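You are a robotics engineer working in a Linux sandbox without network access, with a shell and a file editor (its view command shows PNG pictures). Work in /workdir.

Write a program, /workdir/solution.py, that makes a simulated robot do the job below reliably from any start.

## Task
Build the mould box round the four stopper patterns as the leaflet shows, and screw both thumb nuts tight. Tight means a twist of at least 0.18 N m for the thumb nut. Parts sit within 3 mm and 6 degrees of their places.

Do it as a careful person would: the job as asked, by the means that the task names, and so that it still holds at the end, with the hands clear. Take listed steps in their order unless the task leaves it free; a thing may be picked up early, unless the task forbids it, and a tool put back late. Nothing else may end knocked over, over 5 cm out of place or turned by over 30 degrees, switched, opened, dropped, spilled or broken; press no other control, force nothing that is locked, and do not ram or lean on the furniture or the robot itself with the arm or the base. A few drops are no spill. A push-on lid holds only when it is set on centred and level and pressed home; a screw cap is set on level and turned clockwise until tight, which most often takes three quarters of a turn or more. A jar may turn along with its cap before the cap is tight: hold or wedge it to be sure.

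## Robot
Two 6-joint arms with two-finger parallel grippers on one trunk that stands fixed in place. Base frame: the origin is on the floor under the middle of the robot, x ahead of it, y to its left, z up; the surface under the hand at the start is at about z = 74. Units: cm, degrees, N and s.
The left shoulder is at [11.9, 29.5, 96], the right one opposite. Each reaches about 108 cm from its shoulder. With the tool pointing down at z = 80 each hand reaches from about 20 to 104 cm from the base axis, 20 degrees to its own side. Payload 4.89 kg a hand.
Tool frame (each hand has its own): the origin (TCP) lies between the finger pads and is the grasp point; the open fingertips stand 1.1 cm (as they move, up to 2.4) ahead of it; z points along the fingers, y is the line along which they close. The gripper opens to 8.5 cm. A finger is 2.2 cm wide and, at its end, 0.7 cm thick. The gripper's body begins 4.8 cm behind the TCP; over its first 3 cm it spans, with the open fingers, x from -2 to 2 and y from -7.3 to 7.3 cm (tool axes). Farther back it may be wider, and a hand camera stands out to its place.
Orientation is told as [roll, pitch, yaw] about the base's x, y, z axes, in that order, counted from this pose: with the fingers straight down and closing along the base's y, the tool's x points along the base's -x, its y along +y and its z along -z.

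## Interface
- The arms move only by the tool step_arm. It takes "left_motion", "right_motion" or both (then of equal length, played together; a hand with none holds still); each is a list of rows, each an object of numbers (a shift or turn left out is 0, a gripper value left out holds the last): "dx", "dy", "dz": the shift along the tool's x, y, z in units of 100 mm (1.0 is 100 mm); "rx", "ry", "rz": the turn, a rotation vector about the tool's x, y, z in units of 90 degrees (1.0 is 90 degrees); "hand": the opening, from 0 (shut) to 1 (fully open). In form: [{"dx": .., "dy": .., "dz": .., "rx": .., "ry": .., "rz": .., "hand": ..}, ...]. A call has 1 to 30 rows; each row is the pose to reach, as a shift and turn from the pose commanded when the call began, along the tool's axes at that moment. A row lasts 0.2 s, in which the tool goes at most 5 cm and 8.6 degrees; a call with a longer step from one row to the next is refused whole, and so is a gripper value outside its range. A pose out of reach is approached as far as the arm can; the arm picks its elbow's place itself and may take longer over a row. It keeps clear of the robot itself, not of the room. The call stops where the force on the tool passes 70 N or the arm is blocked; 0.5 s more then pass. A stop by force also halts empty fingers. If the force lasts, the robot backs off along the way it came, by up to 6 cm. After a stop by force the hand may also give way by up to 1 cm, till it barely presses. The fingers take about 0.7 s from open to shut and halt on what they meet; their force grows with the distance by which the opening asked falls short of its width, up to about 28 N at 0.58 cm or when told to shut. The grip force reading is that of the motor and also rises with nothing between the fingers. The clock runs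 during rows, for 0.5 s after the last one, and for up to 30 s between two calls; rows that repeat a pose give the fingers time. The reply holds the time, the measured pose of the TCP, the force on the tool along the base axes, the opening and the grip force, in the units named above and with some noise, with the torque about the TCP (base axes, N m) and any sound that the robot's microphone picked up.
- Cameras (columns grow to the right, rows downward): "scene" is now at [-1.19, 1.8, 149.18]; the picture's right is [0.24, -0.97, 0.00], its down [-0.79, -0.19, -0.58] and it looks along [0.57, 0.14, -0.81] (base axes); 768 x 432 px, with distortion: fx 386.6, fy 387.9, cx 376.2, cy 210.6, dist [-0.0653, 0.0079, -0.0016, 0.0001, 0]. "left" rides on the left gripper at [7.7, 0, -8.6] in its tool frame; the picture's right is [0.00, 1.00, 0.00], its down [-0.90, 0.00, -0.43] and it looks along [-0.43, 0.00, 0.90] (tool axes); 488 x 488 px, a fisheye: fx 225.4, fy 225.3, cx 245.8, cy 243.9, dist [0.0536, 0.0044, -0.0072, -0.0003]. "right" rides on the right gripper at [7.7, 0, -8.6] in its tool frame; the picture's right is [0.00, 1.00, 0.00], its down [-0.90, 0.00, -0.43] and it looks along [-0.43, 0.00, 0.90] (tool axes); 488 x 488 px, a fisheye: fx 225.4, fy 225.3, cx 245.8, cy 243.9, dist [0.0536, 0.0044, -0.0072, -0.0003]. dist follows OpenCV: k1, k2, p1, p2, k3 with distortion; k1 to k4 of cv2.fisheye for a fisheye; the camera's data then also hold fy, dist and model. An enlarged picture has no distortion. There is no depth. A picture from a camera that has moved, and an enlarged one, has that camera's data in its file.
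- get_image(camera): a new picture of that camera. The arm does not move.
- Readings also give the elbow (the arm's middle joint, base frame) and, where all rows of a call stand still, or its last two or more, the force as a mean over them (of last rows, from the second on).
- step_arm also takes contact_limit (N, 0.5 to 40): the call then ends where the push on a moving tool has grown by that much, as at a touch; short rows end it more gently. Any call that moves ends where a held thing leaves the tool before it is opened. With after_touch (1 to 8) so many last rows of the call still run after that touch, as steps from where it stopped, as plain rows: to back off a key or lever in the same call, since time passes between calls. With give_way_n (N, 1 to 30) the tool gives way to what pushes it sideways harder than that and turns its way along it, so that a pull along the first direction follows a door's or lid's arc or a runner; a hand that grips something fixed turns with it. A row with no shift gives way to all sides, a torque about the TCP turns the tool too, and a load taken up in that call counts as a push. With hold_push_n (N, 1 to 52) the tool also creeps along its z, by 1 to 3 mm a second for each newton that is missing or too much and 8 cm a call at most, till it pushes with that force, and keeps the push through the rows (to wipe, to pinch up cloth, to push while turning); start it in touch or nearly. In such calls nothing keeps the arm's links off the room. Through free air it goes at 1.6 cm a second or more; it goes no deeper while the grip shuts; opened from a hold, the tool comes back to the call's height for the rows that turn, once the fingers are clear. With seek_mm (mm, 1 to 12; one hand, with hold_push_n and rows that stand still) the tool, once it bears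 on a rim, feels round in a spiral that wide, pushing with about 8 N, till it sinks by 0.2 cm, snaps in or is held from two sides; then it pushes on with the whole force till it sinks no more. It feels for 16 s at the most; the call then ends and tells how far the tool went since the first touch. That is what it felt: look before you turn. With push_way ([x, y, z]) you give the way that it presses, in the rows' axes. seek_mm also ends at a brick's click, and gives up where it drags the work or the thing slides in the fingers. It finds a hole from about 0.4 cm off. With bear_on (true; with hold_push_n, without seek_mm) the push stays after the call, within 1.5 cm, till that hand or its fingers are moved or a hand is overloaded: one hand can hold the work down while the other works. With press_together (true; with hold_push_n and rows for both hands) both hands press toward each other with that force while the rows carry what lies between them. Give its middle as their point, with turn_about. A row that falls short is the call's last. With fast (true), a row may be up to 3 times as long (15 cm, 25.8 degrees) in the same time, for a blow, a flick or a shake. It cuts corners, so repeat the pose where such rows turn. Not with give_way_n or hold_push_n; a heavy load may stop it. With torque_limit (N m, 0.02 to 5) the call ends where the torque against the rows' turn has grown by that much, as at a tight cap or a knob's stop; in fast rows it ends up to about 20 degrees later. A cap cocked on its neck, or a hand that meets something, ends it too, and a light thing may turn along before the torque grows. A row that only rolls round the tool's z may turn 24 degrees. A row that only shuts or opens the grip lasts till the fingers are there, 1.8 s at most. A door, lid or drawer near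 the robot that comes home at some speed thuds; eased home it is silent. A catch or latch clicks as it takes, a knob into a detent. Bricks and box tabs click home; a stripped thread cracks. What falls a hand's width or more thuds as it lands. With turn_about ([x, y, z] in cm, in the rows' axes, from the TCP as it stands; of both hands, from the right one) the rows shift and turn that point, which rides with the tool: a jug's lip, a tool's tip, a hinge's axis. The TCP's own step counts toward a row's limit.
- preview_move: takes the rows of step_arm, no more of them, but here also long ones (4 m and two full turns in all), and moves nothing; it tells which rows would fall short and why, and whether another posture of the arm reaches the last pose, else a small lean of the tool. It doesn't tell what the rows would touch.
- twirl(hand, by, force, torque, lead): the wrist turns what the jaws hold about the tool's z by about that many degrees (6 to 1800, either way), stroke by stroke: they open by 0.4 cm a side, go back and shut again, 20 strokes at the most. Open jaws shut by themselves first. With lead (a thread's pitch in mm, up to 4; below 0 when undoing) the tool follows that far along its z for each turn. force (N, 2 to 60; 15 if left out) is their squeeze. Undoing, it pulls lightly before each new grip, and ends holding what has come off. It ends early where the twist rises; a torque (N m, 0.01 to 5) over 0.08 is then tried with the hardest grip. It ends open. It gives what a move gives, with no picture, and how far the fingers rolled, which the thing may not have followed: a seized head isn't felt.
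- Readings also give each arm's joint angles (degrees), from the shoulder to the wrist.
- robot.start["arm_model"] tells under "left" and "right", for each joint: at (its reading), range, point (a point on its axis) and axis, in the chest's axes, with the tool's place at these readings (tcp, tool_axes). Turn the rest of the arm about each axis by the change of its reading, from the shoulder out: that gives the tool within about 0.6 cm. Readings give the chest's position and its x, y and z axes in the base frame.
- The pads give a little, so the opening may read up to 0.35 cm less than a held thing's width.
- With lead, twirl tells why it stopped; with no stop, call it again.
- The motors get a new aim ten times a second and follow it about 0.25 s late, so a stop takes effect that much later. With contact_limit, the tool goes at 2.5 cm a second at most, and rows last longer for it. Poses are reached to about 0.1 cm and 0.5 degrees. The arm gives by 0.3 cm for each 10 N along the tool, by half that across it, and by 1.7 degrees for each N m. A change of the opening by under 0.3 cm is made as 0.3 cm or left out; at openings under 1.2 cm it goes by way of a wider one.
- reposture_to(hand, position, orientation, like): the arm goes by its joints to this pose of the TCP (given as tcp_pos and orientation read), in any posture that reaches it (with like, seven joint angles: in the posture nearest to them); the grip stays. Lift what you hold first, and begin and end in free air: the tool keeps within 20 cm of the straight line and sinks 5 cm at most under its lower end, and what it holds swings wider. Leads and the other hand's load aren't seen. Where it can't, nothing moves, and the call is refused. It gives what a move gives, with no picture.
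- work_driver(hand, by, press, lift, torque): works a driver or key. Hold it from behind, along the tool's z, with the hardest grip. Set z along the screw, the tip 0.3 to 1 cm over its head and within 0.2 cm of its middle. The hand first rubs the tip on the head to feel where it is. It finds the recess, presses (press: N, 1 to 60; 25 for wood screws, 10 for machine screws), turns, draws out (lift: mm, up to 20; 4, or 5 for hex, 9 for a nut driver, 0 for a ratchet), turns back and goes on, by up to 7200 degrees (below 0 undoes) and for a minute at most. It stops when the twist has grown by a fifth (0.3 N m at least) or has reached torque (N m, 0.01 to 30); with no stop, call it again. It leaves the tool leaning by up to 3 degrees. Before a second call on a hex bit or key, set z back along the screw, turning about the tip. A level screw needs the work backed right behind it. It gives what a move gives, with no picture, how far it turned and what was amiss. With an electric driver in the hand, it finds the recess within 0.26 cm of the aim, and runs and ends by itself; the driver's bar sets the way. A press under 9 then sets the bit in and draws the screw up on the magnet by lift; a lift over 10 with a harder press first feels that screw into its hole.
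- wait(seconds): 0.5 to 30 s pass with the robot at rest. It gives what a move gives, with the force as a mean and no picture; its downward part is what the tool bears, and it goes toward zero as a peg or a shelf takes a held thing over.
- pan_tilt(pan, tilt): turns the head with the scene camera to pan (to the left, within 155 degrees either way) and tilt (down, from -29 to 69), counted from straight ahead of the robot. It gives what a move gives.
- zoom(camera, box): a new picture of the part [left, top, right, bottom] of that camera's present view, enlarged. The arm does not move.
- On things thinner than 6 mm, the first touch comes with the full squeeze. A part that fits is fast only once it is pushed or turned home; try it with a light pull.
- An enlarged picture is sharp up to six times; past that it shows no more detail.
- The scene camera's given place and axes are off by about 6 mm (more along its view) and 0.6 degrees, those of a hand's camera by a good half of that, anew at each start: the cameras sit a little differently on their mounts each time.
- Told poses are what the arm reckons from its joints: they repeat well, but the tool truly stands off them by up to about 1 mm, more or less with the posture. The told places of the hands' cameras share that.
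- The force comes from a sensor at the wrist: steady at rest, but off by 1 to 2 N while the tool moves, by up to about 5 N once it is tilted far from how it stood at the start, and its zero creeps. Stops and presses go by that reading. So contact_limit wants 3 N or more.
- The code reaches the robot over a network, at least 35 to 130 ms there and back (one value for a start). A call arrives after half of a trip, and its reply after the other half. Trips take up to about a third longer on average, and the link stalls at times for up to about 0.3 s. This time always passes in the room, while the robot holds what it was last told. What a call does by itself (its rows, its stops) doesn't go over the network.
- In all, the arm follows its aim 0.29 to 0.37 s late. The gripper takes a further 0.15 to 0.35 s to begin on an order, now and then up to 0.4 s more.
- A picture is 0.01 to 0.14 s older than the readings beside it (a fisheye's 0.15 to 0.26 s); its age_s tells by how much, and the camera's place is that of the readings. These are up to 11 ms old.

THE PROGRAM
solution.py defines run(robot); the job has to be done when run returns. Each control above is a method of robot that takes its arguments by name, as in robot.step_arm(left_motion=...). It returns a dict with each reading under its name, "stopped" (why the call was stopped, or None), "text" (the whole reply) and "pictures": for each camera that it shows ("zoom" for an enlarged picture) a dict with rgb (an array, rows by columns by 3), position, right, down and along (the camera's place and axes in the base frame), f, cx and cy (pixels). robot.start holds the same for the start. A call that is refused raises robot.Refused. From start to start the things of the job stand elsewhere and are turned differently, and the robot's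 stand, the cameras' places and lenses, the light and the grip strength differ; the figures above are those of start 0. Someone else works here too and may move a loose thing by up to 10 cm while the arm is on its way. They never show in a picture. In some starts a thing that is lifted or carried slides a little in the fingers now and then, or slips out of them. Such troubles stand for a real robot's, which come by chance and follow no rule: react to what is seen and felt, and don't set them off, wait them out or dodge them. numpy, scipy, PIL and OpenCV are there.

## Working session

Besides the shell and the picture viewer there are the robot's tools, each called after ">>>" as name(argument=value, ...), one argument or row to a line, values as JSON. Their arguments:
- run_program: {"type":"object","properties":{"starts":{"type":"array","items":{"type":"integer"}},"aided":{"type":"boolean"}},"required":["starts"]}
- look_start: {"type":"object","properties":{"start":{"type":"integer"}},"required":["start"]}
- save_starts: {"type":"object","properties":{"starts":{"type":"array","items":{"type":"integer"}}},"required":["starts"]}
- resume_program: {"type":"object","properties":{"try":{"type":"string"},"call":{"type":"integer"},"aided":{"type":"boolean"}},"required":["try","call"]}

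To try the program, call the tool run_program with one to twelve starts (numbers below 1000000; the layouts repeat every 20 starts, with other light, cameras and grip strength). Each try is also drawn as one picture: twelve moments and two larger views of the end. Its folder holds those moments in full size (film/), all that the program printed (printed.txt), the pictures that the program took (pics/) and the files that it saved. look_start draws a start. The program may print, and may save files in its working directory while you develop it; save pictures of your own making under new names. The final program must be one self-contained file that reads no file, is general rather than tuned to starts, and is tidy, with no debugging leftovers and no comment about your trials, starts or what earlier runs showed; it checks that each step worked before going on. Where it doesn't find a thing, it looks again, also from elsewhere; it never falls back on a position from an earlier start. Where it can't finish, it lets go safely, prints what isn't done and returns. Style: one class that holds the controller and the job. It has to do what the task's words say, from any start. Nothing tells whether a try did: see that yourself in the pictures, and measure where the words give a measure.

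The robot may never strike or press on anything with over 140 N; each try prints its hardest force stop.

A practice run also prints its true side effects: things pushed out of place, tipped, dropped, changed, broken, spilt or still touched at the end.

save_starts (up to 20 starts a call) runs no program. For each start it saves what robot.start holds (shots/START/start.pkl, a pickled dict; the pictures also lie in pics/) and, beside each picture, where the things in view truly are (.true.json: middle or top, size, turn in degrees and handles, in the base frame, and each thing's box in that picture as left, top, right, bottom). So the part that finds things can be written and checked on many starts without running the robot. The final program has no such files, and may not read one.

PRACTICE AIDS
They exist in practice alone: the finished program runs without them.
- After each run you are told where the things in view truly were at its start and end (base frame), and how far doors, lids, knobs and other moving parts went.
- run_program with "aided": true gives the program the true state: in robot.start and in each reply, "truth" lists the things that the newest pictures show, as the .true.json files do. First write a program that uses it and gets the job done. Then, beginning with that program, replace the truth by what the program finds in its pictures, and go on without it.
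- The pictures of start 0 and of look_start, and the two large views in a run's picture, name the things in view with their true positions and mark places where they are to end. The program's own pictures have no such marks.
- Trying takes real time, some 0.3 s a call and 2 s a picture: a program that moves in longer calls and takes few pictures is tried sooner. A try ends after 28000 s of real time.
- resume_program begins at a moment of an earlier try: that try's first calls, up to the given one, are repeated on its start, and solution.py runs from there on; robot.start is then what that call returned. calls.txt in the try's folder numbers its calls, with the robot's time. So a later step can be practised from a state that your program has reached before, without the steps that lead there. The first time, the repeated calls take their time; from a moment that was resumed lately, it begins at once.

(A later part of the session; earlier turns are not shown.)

```bash
cd /workdir && sed -n 1,380p src/a_core.py
```

```text
"""Builds the mould box of the leaflet with two arms and their hand cameras.

Lengths are in cm and angles in degrees. A pose is a 4 x 4 matrix. A part's own
frame has its origin in the middle of its foot and z upward, as it is built in.
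"""
from collections import Counter
from functools import lru_cache
from itertools import combinations, product, takewhile
from types import SimpleNamespace

import cv2
import numpy as np
from scipy import ndimage
from scipy.optimize import least_squares
from scipy.spatial import ConvexHull
from scipy.spatial.transform import Rotation

# ---------------------------------------------------------------------- geometry

UP = np.array([0.0, 0.0, 1.0])
TOOL_DOWN = np.diag([-1.0, 1.0, -1.0])


def turn(vector):
    return Rotation.from_rotvec(np.asarray(vector, float), degrees=True).as_matrix()


def turn_vector(matrix):
    return Rotation.from_matrix(matrix[:3, :3]).as_rotvec(degrees=True)


def pose(place=(0, 0, 0), axes=np.eye(3)):
    matrix = np.eye(4)
    matrix[:3, :3], matrix[:3, 3] = axes, place
    return matrix


def upright(x, y, z, yaw=0.0):
    return pose((x, y, z), turn((0, 0, yaw)))


def nudge(step):
    """The pose of a shift (first three numbers) and a rotation vector (last three)."""
    return pose(step[:3], turn(step[3:]))


def raised(frame, height):
    return pose(height * UP) @ frame


def inverse(frame):
    return pose(-frame[:3, :3].T @ frame[:3, 3], frame[:3, :3].T)


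def carry(frame, points):
    return np.asarray(points, float) @ frame[:3, :3].T + frame[:3, 3]


def yaw_of(frame):
    return np.degrees(np.arctan2(frame[1, 0], frame[0, 0]))


def tilt_of(frame):
    return np.degrees(np.arccos(np.clip(frame[2, 2], -1, 1)))


def wrap(angle, period=360.0):
    return (angle + period / 2) % period - period / 2


def gap(first, second):
    """The distance of two poses, seen from above."""
    return float(np.hypot(*(first[:2, 3] - second[:2, 3])))


def circle(radius, z, x=0.0, y=0.0, count=40):
    angle = np.linspace(0, 2 * np.pi, count, endpoint=False)
    return np.c_[x + radius * np.cos(angle), y + radius * np.sin(angle), np.full(count, z)]


def rectangle(half_x, half_y, z, x=0.0, y=0.0):
    return np.array([(x + i * half_x, y + j * half_y, z)
                     for i, j in ((1, 1), (-1, 1), (-1, -1), (1, -1))], float)


def lathe(profile, x=0.0, y=0.0, count=40):
    """The corners of a convex body of revolution, from its (radius, z) profile."""
    return np.vstack([circle(radius, z, x, y, count) for radius, z in profile])


def block(half_x, half_y, low, high, x=0.0, y=0.0, bevel=0.0):
    levels = [(0, low), (0, high)] if not bevel else [
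        (bevel, low), (0, low + bevel), (0, high - bevel), (bevel, high)]
    return np.vstack([rectangle(half_x - cut, half_y - cut, z, x, y) for cut, z in levels])


# ---------------------------------------------------------------------- the kit

TABLE = 74.0
DECK = 1.7                          # the top of the base plate, over its foot
QUARTERS = ((1, 1), (-1, 1), (-1, -1), (1, -1))
RING_X = (-5.1, -1.7, 1.7, 5.1)
DOME_PINS = [(3.4 * i, 2.72 * j) for i, j in QUARTERS]
POCKET_X, POCKET_Y, POCKET_DEPTH = 8.5, 4.2, 1.0
POCKETS = [(POCKET_X * i, POCKET_Y * j) for i, j in QUARTERS]
STUD_X, STUD_TOP = 11.2, 9.7
WALL_HEIGHT, BAR_HEIGHT = 6.0, 0.9
SHANK = lathe([(1.04, 0), (1.04, 1.9)])


def shape(name, colour, solids, marks=(), fold=0, foot=0.0, pinch=(0, 0, 0)):
    """A kind of part, made of convex solids and of closed lines on its top faces.

    After fold degrees it looks the same again (0 if round), and it is laid out foot cm over
    the table. pinch tells how wide it is where it is gripped, how high up that is, and how
    far the fingertips reach past there."""
    corners = np.vstack(solids)
    return SimpleNamespace(name=name, colour=colour, solids=solids, marks=list(marks), fold=fold, foot=foot,
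                           width=pinch[0], waist=pinch[1], bite=pinch[2],
                           half=np.abs(corners[:, :2]).max(0), height=corners[:, 2].max())


def octagon(profile):
    return lathe(profile, count=8) @ turn((0, 0, 22.5))


PLATE = shape("base plate", "white", [block(12.77, 6.77, 0, DECK)], fold=180, marks=(
    [circle(1.345, DECK, x) for x in RING_X] + [rectangle(1.15, 1.15, DECK, x, y) for x, y in POCKETS]))
STUDS = shape("studs", "white", [lathe([(0.3, DECK), (0.3, STUD_TOP)], i * STUD_X, count=12) for i in (-1, 1)])
PATTERNS = {
    "red": shape("ball pattern", "red", pinch=(2.72, 3.1, 1.1), solids=[SHANK, lathe(
        [(1.36 * np.sin(a), 3.1 + 1.36 * np.cos(a)) for a in np.linspace(0.05, 2.6, 16)])]),
    "yellow": shape("faceted pattern", "yellow", pinch=(2.6, 3.1, 1.1), fold=45, solids=[
        SHANK, octagon([(0.95, 1.9), (1.41, 2.55), (1.41, 3.75), (0.72, 4.5)])]),
    "green": shape("pointed pattern", "green", pinch=(2.62, 2.7, 1.1), solids=[SHANK, lathe(
        [(0.9, 1.9), (1.22, 2.17), (1.3, 2.6), (1.2, 3.2), (0.8, 4.07), (0.2, 5.0)])]),
    "blue": shape("drum pattern", "blue", pinch=(2.68, 2.9, 1.1), solids=[SHANK, lathe(
        [(1.04, 1.85), (1.34, 2.05), (1.34, 3.65), (1.15, 3.9)])]),
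}
DOME = shape("locating dome", "yellow", pinch=(1.4, 0.8, 0.45), solids=[
    lathe([(0.7, 0), (0.7, 1.25), (0.52, 1.66), (0.15, 1.82)])])
POST = shape("corner post", "black", pinch=(1.98, 5.7, 1.2), fold=90, solids=[block(0.49, 0.49, 0, 6.95)] + [
    block(0.37, 0.37, 0, 6.95, 0.61 * i, 0.61 * j, bevel=0.1) for i, j in QUARTERS])
LONG_WALL = shape("long wall", "white", [block(7.93, 0.2, 0, WALL_HEIGHT, bevel=0.06)],
                  pinch=(0.4, 4.9, 1.1), fold=180, foot=0.5)
SHORT_WALL = shape("short wall", "white", [block(3.65, 0.2, 0, WALL_HEIGHT, bevel=0.06)],
                   pinch=(0.4, 5.3, 0.7), fold=180, foot=0.5)
BAR = shape("clamp bar", "blue", [block(12.8, 1.4, 0, BAR_HEIGHT)], pinch=(2.8, 0.45, 0.8), fold=180, foot=1.1)
NUT = shape("thumb nut", "yellow", pinch=(2.7, 0.95, 0.6), marks=[circle(0.43, 1.45)], solids=[
    lathe([(0.75, 0), (0.75, 0.45)]), lathe([(1.36, 0.47), (1.36, 1.4), (1.31, 1.45)])])
FUNNEL = shape("funnel", "orange", pinch=(4.4, 3.8, 1.0), solids=[
    lathe([(0.58, 0), (0.58, 1.3)]), lathe([(1.1, 1.3), (2.2, 3.3), (2.2, 4.3)])])
RACK = shape("rack", "table", [block(10.0, 6.4, 0, 1.9)], fold=180)
LOOSE_KINDS = [BAR, LONG_WALL, SHORT_WALL, FUNNEL, *PATTERNS.values(), NUT, POST, DOME]


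def make_seats(colours):
    """The places on the plate in the leaflet's order, given the colours of its rings.

    A seat's pose is that of the gripped part, with the fingers closing along its y. It may
    be turned by the turns. The part is caught depth cm over it, the hand keeps aside of
    the part's axis by that much along the plate's y, and it may lean if it is roomy."""
    def seat(kind, x, y, z, depth, yaw=0.0, turns=(0, 180), aside=0.0, roomy=False):
        return SimpleNamespace(kind=kind, pose=upright(x, y, z, yaw), depth=depth, turns=turns,
                               aside=aside, roomy=roomy, filled=False)

    rim = DECK + WALL_HEIGHT
    top = rim + BAR_HEIGHT
    return ([seat(PATTERNS[colour], x, 0, DECK, 1.05, 22.5 * (colour == "yellow"))
             for colour, x in zip(colours, RING_X)]
            + [seat(DOME, x, y, DECK, 0.7, 90, aside=0.4 * np.sign(y)) for x, y in DOME_PINS]
            + [seat(POST, x, y, DECK - POCKET_DEPTH, POCKET_DEPTH, turns=range(0, 360, 90)) for x, y in POCKETS]
            + [seat(LONG_WALL, 0, i * POCKET_Y, DECK, POST.height - POCKET_DEPTH, roomy=True) for i in (-1, 1)]
            + [seat(SHORT_WALL, i * POCKET_X, 0, DECK, POST.height - POCKET_DEPTH, 90, roomy=True) for i in (-1, 1)]
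            + [seat(BAR, 0, 0, rim, STUD_TOP - rim, roomy=True)]
            + [seat(NUT, i * STUD_X, 0, top, STUD_TOP - top, turns=range(0, 360, 30)) for i in (-1, 1)]
            + [seat(FUNNEL, 0, 0, top - 1.3, 1.3, turns=range(0, 360, 30), roomy=True)])


# ---------------------------------------------------------------------- the arms

SIDES = {"left": 1, "right": -1}
WIDE_OPEN = 8.5


def tip_reach(opening):
    """How far the fingertips stand ahead of the TCP."""
    return float(np.interp(opening, (0.5, 1.45, 2.65, 4.43, 6.05, 8.53), (2.44, 2.42, 2.38, 2.19, 1.87, 1.07)))


def finger_solids(opening):
    """Pads, their backs and the linkages, in the tool frame."""
    tip, inner, solids = tip_reach(opening), opening / 2, []
    for side in (-1, 1):
        linkage = [(1.5, inner, tip - 3.8), (1.5, inner + 1.4, tip - 3.7), (1.3, inner + 3.3, tip - 4.3),
                   (1.9, inner / 2, -3.6), (1.3, 7.0, -7.0), (1.5, 6.8, -8.2), (2.0, 0.5, -8.2)]
        solids += [block(1.1, 0.35, tip - 3.8, tip, y=side * (inner + 0.35)),
                   block(0.8, 0.35, tip - 4.2, tip - 0.6, y=side * (inner + 1.05)),
                   np.array([(i * x, side * y, z) for x, y, z in linkage for i in (-1, 1)])]
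    return solids


PALM = block(1.5, 2.0, -8.0, -4.6)
HAND_BODY = [PALM, lathe([(3.8, -22.0), (3.8, -10.0)], count=12),
             block(1.3, 1.8, -12.0, -8.2, x=-4.3), block(1.8, 1.4, -12.0, -8.2, x=8.1)]


def edge_points(solid, spacing=1.0):
    """Points along the edges of a convex solid."""
    edges = {tuple(sorted(pair)) for face in ConvexHull(solid).simplices for pair in combinations(face, 2)}
    points = np.vstack([np.linspace(solid[i], solid[j], int(np.linalg.norm(solid[i] - solid[j]) / spacing) + 2)
                        for i, j in edges])
    return points[np.unique(np.round(points / (0.6 * spacing)), axis=0, return_index=True)[1]]


@lru_cache(maxsize=None)
def hand_points(opening):
    return np.vstack([edge_points(solid, 0.9) for solid in finger_solids(opening)]
                     + [edge_points(solid, 2.5) for solid in HAND_BODY])


def hand_pose(place, yaw, lean=0.0):
    """The tool pointing down, with its fingertips swung ahead about their closing line by lean."""
    return pose(place, turn((0, 0, yaw)) @ turn((0, -lean, 0)) @ TOOL_DOWN)


def posture(side, tool):
    """How the arm stands with the tool at a pose: what is left of its reach and of its wrist's
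    roll, the tool's yaw counted on from the arm's heading, and the wrist's joints."""
    shoulder = np.array([6.0, 42.0 * SIDES[side], 96.0])
    wrist = tool[:3, 3] - 24.2 * tool[:3, 2]
    out = wrist - shoulder
    heading = np.arctan2(out[1], out[0]) + SIDES[side] * np.arcsin(13.4 / max(np.hypot(*out[:2]), 13.4))
    across = np.array([-np.sin(heading), np.cos(heading), 0.0])
    link = np.cross(tool[:3, 2], across)
    link /= np.linalg.norm(link)
    forearm = wrist - 10 * link + 13.4 * SIDES[side] * across
    span = np.linalg.norm(forearm - shoulder)
    roll = np.degrees(np.arccos(np.clip(-link @ tool[:3, 0], -1, 1)))
    twist = wrap(np.degrees(np.arctan2(-tool[0, 1], tool[1, 1]) - heading))
    return SimpleNamespace(reach=min(81.7 - span, span - 21), roll=175 - max(roll, abs(twist)),
                           yaw=np.degrees(heading) + twist, joints=np.array([wrist, wrist - 10 * link, forearm]))


def reachable(side, tool):
    arm = posture(side, tool)
    return arm.reach > 1.0 and arm.roll > 8


def strain(side, tool):
    """A cost that rises as the arm nears its limits or reaches across to the other side."""
    arm = posture(side, tool)
    return (2 * ramp(arm.reach, 8, 1) + ramp(arm.roll, 60, 8) + 0.2 * ramp(arm.roll, 175, 60)
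            + 3 * ramp(tool[1, 3] * SIDES[side], 0, -45))


def crowding(room):
    """A cost that rises as the room round the hand shrinks."""
    return float(np.interp(room, (-3, 0, 0.4, 1.0, 2.0), (60, 25, 8, 1.5, 0)))


def pulled_in(side, tool):
    """The pose, shifted toward the shoulder as far as the arm's reach calls for."""
    inward = np.array([6.0, 42.0 * SIDES[side], tool[2, 3]]) - tool[:3, 3]
    for _ in range(4):
        short = 0.9 - posture(side, tool).reach
        if short < 0.01 or np.linalg.norm(inward) < 50:
            break
        tool = pose(short * inward / np.linalg.norm(inward)) @ tool
    return tool


def between(side, start, goal, stride=4.0):
    """Poses from start to goal, a row apart, that keep the wrist's roll within its range."""
    yaws = [posture(side, tool).yaw for tool in (start, goal)]
    swings = [turn_vector(turn((0, 0, -yaw)) @ tool[:3, :3] @ TOOL_DOWN) for yaw, tool in zip(yaws, (start, goal))]
    shift, swing = goal[:3, 3] - start[:3, 3], swings[1] - swings[0]
    count = int(max(np.linalg.norm(shift) / stride, np.hypot(yaws[1] - yaws[0], np.linalg.norm(swing)) / 7.8)) + 1
    return [pose(start[:3, 3] + share * shift, turn((0, 0, yaws[0] + share * (yaws[1] - yaws[0])))
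                 @ turn(swings[0] + share * swing) @ TOOL_DOWN) for share in np.arange(1, count + 1) / count]


def route(side, start, goal, z, back):
    """Poses that go up to the level z, across (back cm nearer to the robot) and down to the goal."""
    high = [raised(tool, max(z - tool[2, 3], 0)) for tool in (start, goal)]
    near = [pose((-np.clip(tool[0, 3] - 60, 0, back), 0, 0)) @ tool for tool in high]
    corners = [start, high[0], near[0], near[1], high[1], goal]
    return [pulled_in(side, tool) for first, second in zip(corners, corners[1:])
            if second is goal or not np.allclose(first, second) for tool in between(side, first, second)]


def pinch_pose(kind, lean, aside=0.0):
    """The tool's pose in the frame of a part that it grips."""
    corner = 0.7 * np.clip(lean / 30, -1, 1)
    pad = np.array([corner + aside, 0, tip_reach(kind.width) - kind.bite])
    return hand_pose((0, 0, kind.waist), 0, lean) @ pose(-pad)


# ---------------------------------------------------------------------- pictures


def ramp(value, start, end):
    return np.clip((value - start) / (end - start), 0, 1)


def table_tone(rgb):
    """The table's log colour in a picture, or None where little of the table shows."""
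    log = np.log(cv2.blur(rgb, (5, 5))[::4, ::4] + 6.0).reshape(-1, 3)
    red, blue = log[:, 0] - log[:, 1], log[:, 2] - log[:, 1]
    brown = (red > 0.06) & (red < 0.45) & (blue < -0.06) & (blue > -0.4) & (log[:, 1] > 3.7)
    brown &= np.abs(red + blue) < 0.14
    if brown.mean() < 0.25:
        return None
    return np.array([np.median(channel[brown]) for channel in (red, blue, log[:, 1])])


def roughness(image):
    return np.sqrt(np.maximum(cv2.blur(image * image, (5, 5)) - cv2.blur(image, (5, 5)) ** 2, 0))


def colour_score(view, colour):
    """How well each pixel has the colour, from 0 to 1, judged against the table's tone."""
    if colour not in view.scores:
        red, blue, light = view.tones
        warmth, edge = red - blue, red - 0.32 + 0.17 * blue
        view.scores[colour] = {
            "red": lambda: ramp(red, 0.4, 0.65) * ramp(blue, -0.55, -0.35) * ramp(blue, 0.3, 0.15),
            "green": lambda: ramp(red, -0.05, -0.3) * ramp(blue, -0.05, -0.2),
            "blue": lambda: ramp(blue, 0.2, 0.36) * ramp(red, 0.1, -0.05),
            "orange": lambda: ramp(edge, -0.08, 0.02) * ramp(blue, -0.25, -0.45),
            "yellow": lambda: ramp(edge, 0.04, -0.04) * ramp(red, -0.25, -0.1) * np.maximum(
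                ramp(blue, -0.45, -0.7), ramp(blue, -0.2, -0.3) * ramp(light, 0.65, 0.8)),
            "black": lambda: ramp(np.hypot(red, blue), 0.5, 0.35) * np.maximum(
                ramp(light, -0.45, -0.8), ramp(warmth, 0.2, 0.1) * ramp(light, 0.25, 0.05)),
            "white": lambda: (ramp(np.hypot(red, blue), 0.24, 0.14) * ramp(light, -0.5, -0.25)),
            "table": lambda: (ramp(warmth, 0.08, 0.14) * ramp(warmth, 0.62, 0.54)
                              * ramp(np.abs(red + blue), 0.12, 0.08)
                              * ramp(light, -0.9, -0.7) * ramp(light, 0.5, 0.4) * ramp(roughness(light), 0.13, 0.08)),
        }[colour]().astype(np.float32)
    return view.scores[colour]


def project(view, points):
    local = carry(view.sight, points)
    return view.focal * local[..., :2] / np.maximum(local[..., 2:], 1.0) + view.centre


def point_at(view, pixel, z):
    """Where a pixel's ray meets the level z."""
    camera = inverse(view.sight)
    ray = camera[:3, :3] @ np.r_[(np.asarray(pixel) - view.centre) / view.focal, 1.0]
    return camera[:3, 3] + ray * (z - camera[2, 3]) / min(ray[2], -1e-3)


def paint(mask, outlines):
    for outline in outlines:
        hull = cv2.convexHull(np.clip(outline, -2e4, 2e4).astype(np.float32))
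        cv2.fillConvexPoly(mask, np.round(hull[:, 0] * 16).astype(np.int32), 1, shift=4)
    return mask


def cover(view, solids):
    """The pixels that the solids (base frame) cover, with a small rim."""
    outlines = [project(view, solid) for solid in solids if carry(view.sight, solid)[:, 2].min() > 1]
    rim = 2 * int(1.5 + view.focal / 300) + 1
    return cv2.dilate(paint(np.zeros(view.free.shape, np.uint8), outlines), np.ones((rim, rim)))


def hide(view, solids):
    """The view with the solids masked out as well."""
    return SimpleNamespace(**{**vars(view), "free": view.free * (1 - cover(view, solids))})


def pick_pixels(image, pixels):
    pixels = np.asarray(pixels, np.float32)
    return cv2.remap(image, pixels[..., 0], pixels[..., 1], cv2.INTER_LINEAR)


def match(view, kind, frame, slack):
    """Slides the part's silhouette over its colour, by up to slack cm.
```

```bash
cd /workdir && sed -n 380,730p src/a_core.py
```

```text
    """Slides the part's silhouette over its colour, by up to slack cm.

    Gives how well it fills the silhouette and no more (1 at best) and the shifted pose,
    or None where too little of the place shows."""
    middle = carry(frame, (0, 0, kind.height / 2))
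    depth = carry(view.sight, middle)[2]
    if depth < 4:
        return None
    shrink = min(1.0, 16 * depth / view.focal)
    per_cm = shrink * view.focal / depth
    outlines = [project(view, carry(frame, solid)) * shrink for solid in kind.solids]
    rim, room = int(0.45 * per_cm + 1.5), int(slack * per_cm + 1)
    low = np.floor(np.vstack(outlines).min(0)) - rim - 1
    size = (np.ceil(np.vstack(outlines).max(0)) + rim + 2 - low).astype(int)
    if size.max() > 1500 or (low + size < 0).any() or (low > shrink * np.array(view.free.shape[::-1])).any():
        return None
    inside = paint(np.zeros(size[::-1], np.uint8), [outline - low for outline in outlines])
    around = cv2.dilate(inside, cv2.getStructuringElement(cv2.MORPH_ELLIPSE, (2 * rim + 1,) * 2)) - inside
    warp = np.array([[shrink, 0, room - low[0]], [0, shrink, room - low[1]]])
    score, free = (cv2.warpAffine(image, warp, tuple(int(n) for n in size + 2 * room))
                   for image in (colour_score(view, kind.colour), view.free))
    means, shown = [], []
    for region in (inside.astype(np.float32), around.astype(np.float32)):
        seen = cv2.matchTemplate(free, region, cv2.TM_CCORR)
        means.append(cv2.matchTemplate(score * free, region, cv2.TM_CCORR) / np.maximum(seen, 1))
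        shown.append(seen / region.sum())
    if shown[0][room, room] < 0.55 or shown[1][room, room] < 0.25:
        return None
    quality = np.where((shown[0] > 0.5) & (shown[1] > 0.2), means[0] - 1.8 * means[1], -1)
    row, column = np.unravel_index(quality.argmax(), quality.shape)
    pixel = project(view, middle) + np.array([column - room, row - room]) / shrink
    return float(quality.max()), pose(point_at(view, pixel, middle[2]) - middle) @ frame


def along_loop(loop, flat, spacing):
    """Evenly spread points of a closed line and the normals of its picture there."""
    ahead = np.roll(flat, -1, 0) - flat
    length = np.linalg.norm(ahead, axis=1) + 1e-9
    marks = np.arange(spacing / 2, min(length.sum(), 6000), spacing)
    starts = np.cumsum(length) - length
    leg = np.searchsorted(starts, marks, side="right") - 1
    share = ((marks - starts[leg]) / length[leg])[:, None]
    normal = ahead[leg][:, ::-1] * (1, -1) / length[leg, None]
    return loop[leg] * (1 - share) + np.roll(loop, -1, 0)[leg] * share, normal


def trace(view, kind, frame, spacing=4.0):
    """The points of a part where the view shows an edge, their normals in the picture,
    and whether each lies on the silhouette (its normal then points outward)."""
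    flats = [project(view, carry(frame, solid)) for solid in kind.solids]
    hulls = [cv2.convexHull(flat.astype(np.float32), returnPoints=False)[:, 0] for flat in flats]
    found = []
    for index, (solid, flat, hull) in enumerate(zip(kind.solids, flats, hulls)):
        points, normals = along_loop(solid[hull], flat[hull], spacing)
        pixels, keep = project(view, carry(frame, points)), np.ones(len(points), bool)
        for other in set(range(len(flats))) - {index}:
            corners = flats[other][hulls[other]]
            outward = (np.roll(corners, -1, 0) - corners)[:, ::-1] * (1, -1)
            outward /= np.linalg.norm(outward, axis=1, keepdims=True) + 1e-9
            keep &= ((pixels + 1.5 * normals) @ outward.T - (corners * outward).sum(1)).max(1) > 1.0
        found.append((points[keep], normals[keep], np.ones(keep.sum(), bool)))
    if carry(inverse(view.sight @ frame), (0, 0, 0))[2] > kind.height:
        for mark in kind.marks:
            points, normals = along_loop(mark, project(view, carry(frame, mark)), spacing)
            found.append((points, normals, np.zeros(len(points), bool)))
    points, normals, outer = (np.concatenate(column) for column in zip(*found))
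    shown = pick_pixels(view.free, project(view, carry(frame, points))[None])[0] > 0.99
    return points[shown], normals[shown], outer[shown]


def find_edges(view, kind, frame, radius):
    """Looks for each traced point's edge within radius pixels along its normal.

    Gives the points, the normals, the edges' pixels and a weight (0 where there is none)."""
    points, normals, outer = trace(view, kind, frame)
    if len(points) < 4:
        return np.zeros((0, 3)), np.zeros((0, 2)), np.zeros((0, 2)), np.zeros(0)
    pixels = project(view, carry(frame, points))
    steps = np.arange(-radius - 3, radius + 3.1, 0.5)
    lines = pixels[:, None] + steps[:, None] * normals[:, None]
    tangents = normals[:, None, ::-1] * (1, -1)
    root = np.sqrt(sum(pick_pixels(view.rgb, lines + side * tangents) + 6.0 for side in (-1, 0, 1)) / 3 / view.light)
    colours = 2 * root - root.mean(2, keepdims=True)
    slope = np.linalg.norm(ndimage.gaussian_filter1d(colours, 1.5, axis=1, order=1), axis=2) * 2
    own = pick_pixels(colour_score(view, kind.colour), lines)
    drop = np.roll(own, 5, 1) - np.roll(own, -5, 1)
    merit = np.sqrt(slope) * np.where(outer[:, None], np.clip(0.35 + drop, 0.1, 1), 1)
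    merit *= np.exp(-0.5 * (steps / (0.5 + radius)) ** 2) * (np.abs(steps) <= radius)
    merit *= (slope >= np.roll(slope, 1, 1)) & (slope >= np.roll(slope, -1, 1))
    merit *= pick_pixels(view.free, lines) > 0.99
    rows, best = np.arange(len(points)), np.clip(merit.argmax(1), 1, len(steps) - 2)
    before, peak, after = (slope[rows, best + i] for i in (-1, 0, 1))
    offset = steps[best] + 0.25 * np.clip((before - after) / (before - 2 * peak + after - 1e-9), -1, 1)
    return points, normals, pixels + offset[:, None] * normals, ramp(peak, 0.012, 0.04) * (merit.max(1) > 0)


def fit(views, kind, frame, spread, search=0.25):
    """Pulls a part's pose onto the edges in the views.

    spread holds how far each of its six freedoms (own frame, about its middle) may be off,
    search how far the edges may be. Gives the pose and the share of edges that agree."""
    stiffness = 1 / np.maximum(np.asarray(spread, float), 1e-4) ** 2
    centre = pose((0, 0, kind.height / 2))
    total, current, support = np.zeros(6), frame, 0.0
    for share in (1.0, 0.6, 0.35, 0.2, 0.0, 0.0):
        sightings = []
        for view in views:
            depth = max(carry(view.sight, current[:3, 3])[2], 4.0)
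            radius = max(2.5, share * search * view.focal / depth)
            sightings.append((view, radius, *find_edges(view, kind, current, radius)))
        for _ in range(3):
            curvature, pull, agreed = np.diag(stiffness), -stiffness * total, []
            for view, radius, points, normals, edges, weight in sightings:
                local = carry(view.sight @ current, points)
                miss = ((edges - project(view, carry(current, points))) * normals).sum(1)
                towards = np.c_[normals, -(normals * local[:, :2]).sum(1) / local[:, 2]]
                towards = towards * view.focal / local[:, 2:] @ (view.sight @ current)[:3, :3]
                slope = np.c_[towards, np.radians(np.cross(points - centre[:3, 3], towards))]
                agreed.append((np.abs(miss) < 1.0 + view.focal / 1500) & (weight > 0))
                weight = weight / (1 + (3 * miss / radius) ** 2) / 4
                curvature = curvature + slope.T @ (slope * weight[:, None])
                pull = pull + slope.T @ (weight * miss)
            total = total + np.linalg.solve(curvature, pull)
            current = frame @ centre @ nudge(total) @ inverse(centre)
        agreed = np.concatenate(agreed)
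        support = agreed.sum() / max(len(agreed), 25)
    return current, float(support)


def calibrate(views, frame):
    """Finds from views of the base plate how the camera truly sits on its mount.

    Gives the camera's correction, the plate's pose and the share of edges that agree."""
    sightings = []
    for view in views:
        seen, _ = fit([view], PLATE, frame, (1, 1, 0.5, 0, 0, 2), search=0.8)
        sightings.append((view.told, view.focal, view.centre, *find_edges(view, PLATE, seen, 2.5)))

    def misses(guess):
        plate, found = frame @ upright(*guess[6:8], 0, guess[8]), []
        for told, focal, centre, points, normals, edges, weight in sightings:
            view = SimpleNamespace(sight=inverse(told @ nudge(guess[:6])), focal=focal, centre=centre)
            found.append(((edges - project(view, carry(plate, points))) * normals).sum(1)[weight > 0.3])
        return np.concatenate(found)

    guess = np.zeros(9)
    for scale in (3.0, 0.4):
        guess = least_squares(lambda step: np.r_[misses(step), step[:6] * 2], guess,
                              loss="cauchy", f_scale=scale).x
    agreed = np.abs(misses(guess)) < 1.0
    return guess[:6], frame @ upright(*guess[6:8], 0, guess[8]), agreed.sum() / max(len(agreed), 100)


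def ring_colours(views, frame):
    """How well each ring of the plate (rows) shows each pattern's colour (columns)."""
    shares = np.zeros((len(RING_X), len(PATTERNS)))
    for row, x in enumerate(RING_X):
        spots = [(view, project(view, carry(frame, circle(1.0, DECK, x)))[None]) for view in views]
        shown = sum(pick_pixels(view.free, spot).sum() for view, spot in spots)
        for column, colour in enumerate(PATTERNS):
            shares[row, column] = sum(pick_pixels(colour_score(view, colour) * view.free, spot).sum()
                                      for view, spot in spots) / max(shown, 20)
    return shares


def read_rings(views, frame):
    """The colours of the plate's rings, along its x."""
    colours = [list(PATTERNS)[column] for column in ring_colours(views, frame).argmax(1)]
    if len(set(colours)) < len(PATTERNS):
        raise LookupError("the rings of the base plate could not be told apart")
    return colours


# ---------------------------------------------------------------------- maps of the table

CELL = 0.3
MAP_X, MAP_Y = np.arange(18, 122, CELL), np.arange(-66, 80, CELL)
MAP_ORIGIN = np.array([MAP_X[0], MAP_Y[0]])
LEVELS = np.array([1.3, 2.3, 3.3, 4.7, 6.1, 7.1, 8.6, 9.8, 11, 13, 15, 17, 20, 23, 26, 29, 60])


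def from_above(view, image, z):
    """A picture laid out on the map's cells as if all that it shows were at the level z."""
    lens = np.array([[view.focal, 0, view.centre[0]], [0, view.focal, view.centre[1]], [0, 0, 1]])
    cells = np.array([[0, CELL, MAP_X[0]], [CELL, 0, MAP_Y[0]], [0, 0, z], [0, 0, 1]])
    warp = lens @ view.sight[:3] @ cells
    ahead = warp[2, 0] * np.arange(len(MAP_Y)) + warp[2, 1] * np.arange(len(MAP_X))[:, None] + warp[2, 2] > 1
    return ahead * cv2.warpPerspective(image, warp, (len(MAP_Y), len(MAP_X)),
                                       flags=cv2.INTER_LINEAR | cv2.WARP_INVERSE_MAP)


def colour_map(views, colour, levels):
    """For each cell, the share of the views that show the colour there at the levels."""
    total, count = np.zeros((2, len(MAP_X), len(MAP_Y)), np.float32)
    for view in views:
        for z in levels:
            total += from_above(view, colour_score(view, colour) * view.free, z)
            count += from_above(view, view.free, z)
    return total / np.maximum(count, 0.7 * len(levels))


def footprint(solids, margin=0.0):
    """The map's cells under the solids (base frame)."""
    mask = paint(np.zeros((len(MAP_X), len(MAP_Y)), np.uint8),
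                 [((solid[:, :2] - MAP_ORIGIN) / CELL)[:, ::-1] for solid in solids])
    size = 2 * int(round(margin / CELL)) + 1
    return cv2.dilate(mask, cv2.getStructuringElement(cv2.MORPH_ELLIPSE, (size, size))) > 0


def placed(kind, frame):
    return [carry(frame, solid) for solid in kind.solids]


def candidates(views, kind, count, where=None):
    """The upright poses on the table at which the views best show a part's colour and plan."""
    foot = TABLE + kind.foot
    evidence = colour_map(views, kind.colour, foot + kind.height * np.array([0.45, 0.7, 0.95]))
    half = int(np.hypot(*kind.half) / CELL + 5)
    best, best_yaw = np.full(evidence.shape, -1.0, np.float32), np.zeros(evidence.shape)
    for yaw in np.arange(0, 180, 2.5) if kind.fold == 180 else [0.0]:
        plan = [(solid[:, :2] / CELL + half)[:, ::-1] for solid in placed(kind, upright(0, 0, 0, yaw))]
        inside = paint(np.zeros((2 * half + 1,) * 2, np.uint8), plan)
        around = cv2.dilate(inside, np.ones((9, 9))) - cv2.dilate(inside, np.ones((3, 3)))
        response = cv2.filter2D(evidence, -1, (inside / inside.sum() - around / around.sum()).astype(np.float32))
        best_yaw[response > best] = yaw
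        best = np.maximum(best, response)
    if where is not None:
        best[~where] = -1
    found = []
    while len(found) < count and best.max() > 0.1:
        i, j = np.unravel_index(best.argmax(), best.shape)
        found.append(upright(MAP_X[i], MAP_Y[j], foot, best_yaw[i, j]))
        best[footprint(placed(kind, found[-1]), 1.0)] = -1
    return found


def confirm(views, kind, frame, slack=0.5):
    """How well the views together show the part near the pose, and the pose they agree on."""
    best = (0.0, frame)
    for yaw in {45: range(-18, 19, 9), 90: range(-45, 45, 15), 180: (-2, -1, 0, 1, 2)}.get(kind.fold, [0]):
        turned = frame @ upright(0, 0, 0, yaw)
        hits = sorted(filter(None, (match(view, kind, turned, slack) for view in views)), key=lambda hit: -hit[0])
        hits = hits[:int(np.ceil(0.75 * len(hits)))]
        if hits and np.mean([hit[0] for hit in hits]) > best[0]:
            place = np.median([hit[1][:3, 3] for hit in hits], axis=0)
            best = (float(np.mean([hit[0] for hit in hits])), pose(place, turned[:3, :3]))
    return best


def carve(views, known):
    """The height of what stands on the table besides the known solids.

    A place is empty down to the lowest level through which the views see the table. What
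    hides the table up to its far edge is a leaflet that leans back, and then comes the wall."""
    height = np.full((len(MAP_X), len(MAP_Y)), 8.5, np.float32)
    bare = [np.maximum(colour_score(view, "table"), cover(view, known)) * view.free for view in views]
    for z in (6.0, 4.6, 3.2, 2.2, 1.2, 0.0):
        clear = sum(from_above(view, image, TABLE + z) for view, image in zip(views, bare))
        seen = sum(from_above(view, view.free, TABLE + z) for view in views)
        height[clear > np.clip(0.35 * seen, 0.5, 2.2)] = z
    height = ndimage.grey_opening(height, 3)
    patches, _ = ndimage.label(ndimage.binary_opening(height == 0, np.ones((7, 7))))
    table = patches == np.bincount(patches[patches > 0]).argmax()
    far = np.where(table, MAP_X[:, None], -np.inf).max(0)
    behind = MAP_X[:, None] - np.maximum(far, 60)
    height = np.where(behind > 0, np.clip(2.6 * behind, 8.5, 29), height)
    height[MAP_X > np.percentile(far[far > 0], 85) + CELL] = 60
    return height


def relief(height, solids):
    """For each of the LEVELS, how far each cell is from anything that rises over the level below."""
    height = height.copy()
    for solid in solids:
        height[footprint([solid]) & (height < solid[:, 2].max() - TABLE)] = solid[:, 2].max() - TABLE
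    return np.array([CELL * (cv2.distanceTransform((height <= level).astype(np.uint8), cv2.DIST_L2, 5) - 0.5)
                     for level in np.r_[0.1, LEVELS[:-1]]])


def clearance(ranges, points):
    """How far each point keeps off the things in a relief."""
    rows, columns = np.clip(np.round((points[:, :2] - MAP_ORIGIN) / CELL), 0, np.subtract(ranges.shape[1:], 1)).astype(int).T
    return np.maximum(ranges[:, rows, columns], points[:, 2] - TABLE - LEVELS[:, None]).min(0)


def arm_clearance(ranges, side, tool, points):
    """How far the wrist and the points (tool frame) keep off the things in a relief."""
    return min(clearance(ranges, carry(tool, points)).min(), clearance(ranges, posture(side, tool).joints).min() - 6)


def best_route(ranges, side, start, goal, points):
    """The lowest route on which the points (tool frame) pass over all loose things and keep off the rest."""
    floor = max(TABLE + 11.4 - (points @ tool[2, :3]).min() for tool in (start, goal))
    routes = []
    for lift, back in product((0, 3, 7, 12, 18), (0, 8, 20)):
        path = route(side, start, goal, max(floor, min(start[2, 3], goal[2, 3])) + lift, back)
        rooms = np.array([arm_clearance(ranges, side, tool, points) for tool in path])
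        routes.append((5 * (np.maximum(2.5 - rooms, 0) ** 3).sum() + lift / 10 + back / 10, path))
        if rooms.min() > 2.0:
            break
    return min(routes, key=lambda option: option[0])[1]


def make_view(picture, tone, opening, mount, correction):
    """A picture with its camera, its colours against the table's tone and the hand masked out."""
    told = camera_pose(picture)
    log = np.log(cv2.GaussianBlur(picture["rgb"].astype(np.float32), (0, 0), 0.9) + 6)
    tones = (log[..., 0] - log[..., 1] - float(tone[0]) + 0.19, log[..., 2] - log[..., 1] - float(tone[1]) - 0.18,
             log[..., 1] - float(tone[2]))
    view = SimpleNamespace(told=told, sight=inverse(told @ nudge(correction)), tool=told @ inverse(mount),
                           focal=picture["f"], centre=np.array([picture["cx"], picture["cy"]]) - 0.5,
                           rgb=picture["rgb"], light=np.exp(tone[2]), tones=tones, scores={},
                           free=np.pad(np.ones(np.subtract(log.shape[:2], 4), np.float32), 2))
    return hide(view, [carry(view.tool, solid) for solid in finger_solids(opening) + [PALM]])


def camera_pose(picture):
    left, _, right = np.linalg.svd(np.array([picture[axis] for axis in ("right", "down", "along")]).T)
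    return pose(picture["position"], left @ right)


def find_parts(views, wanted, taken):
    """The loose parts that the views show outside the taken solids, the likeliest of each kind first."""
    bare = colour_map(views, "table", [TABLE])
    parts, where = [], ~footprint(taken, 0.5)
    for kind in LOOSE_KINDS:
        found = []
        for frame in candidates(views, kind, wanted[kind.name] + 6, where) if wanted[kind.name] else []:
            quality, frame = confirm(views, kind, frame)
            solids = placed(kind, frame)
            around = footprint(solids, 3.0) & ~footprint(solids, 1.0)
            quality *= 0.5 + 0.5 * ramp(bare[around].sum() / max(around.sum(), 1), 0.1, 0.45)
            if quality > 0.3:
                found.append(SimpleNamespace(kind=kind, pose=frame, quality=quality, misses=0))
        found.sort(key=lambda part: -part.quality)
        for part in found[:wanted[kind.name]]:
            where &= ~footprint(placed(kind, part.pose), 0.7)
            parts.append(part)
        for view in views:
            view.scores.pop(kind.colour, None)
    return parts


def find_rack(parts, last):
    """The pose of the rack, which holds two long walls in a row each and the short ones in a third."""
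    long = [part.pose for part in parts if part.kind is LONG_WALL]
    short = [part.pose for part in parts if part.kind is SHORT_WALL]
    if len(long) < 2 or not short:
        return last
    middle = min(long, key=lambda frame: gap(frame, short[0]))
    return pose((*middle[:2, 3], TABLE), middle[:3, :3])
```

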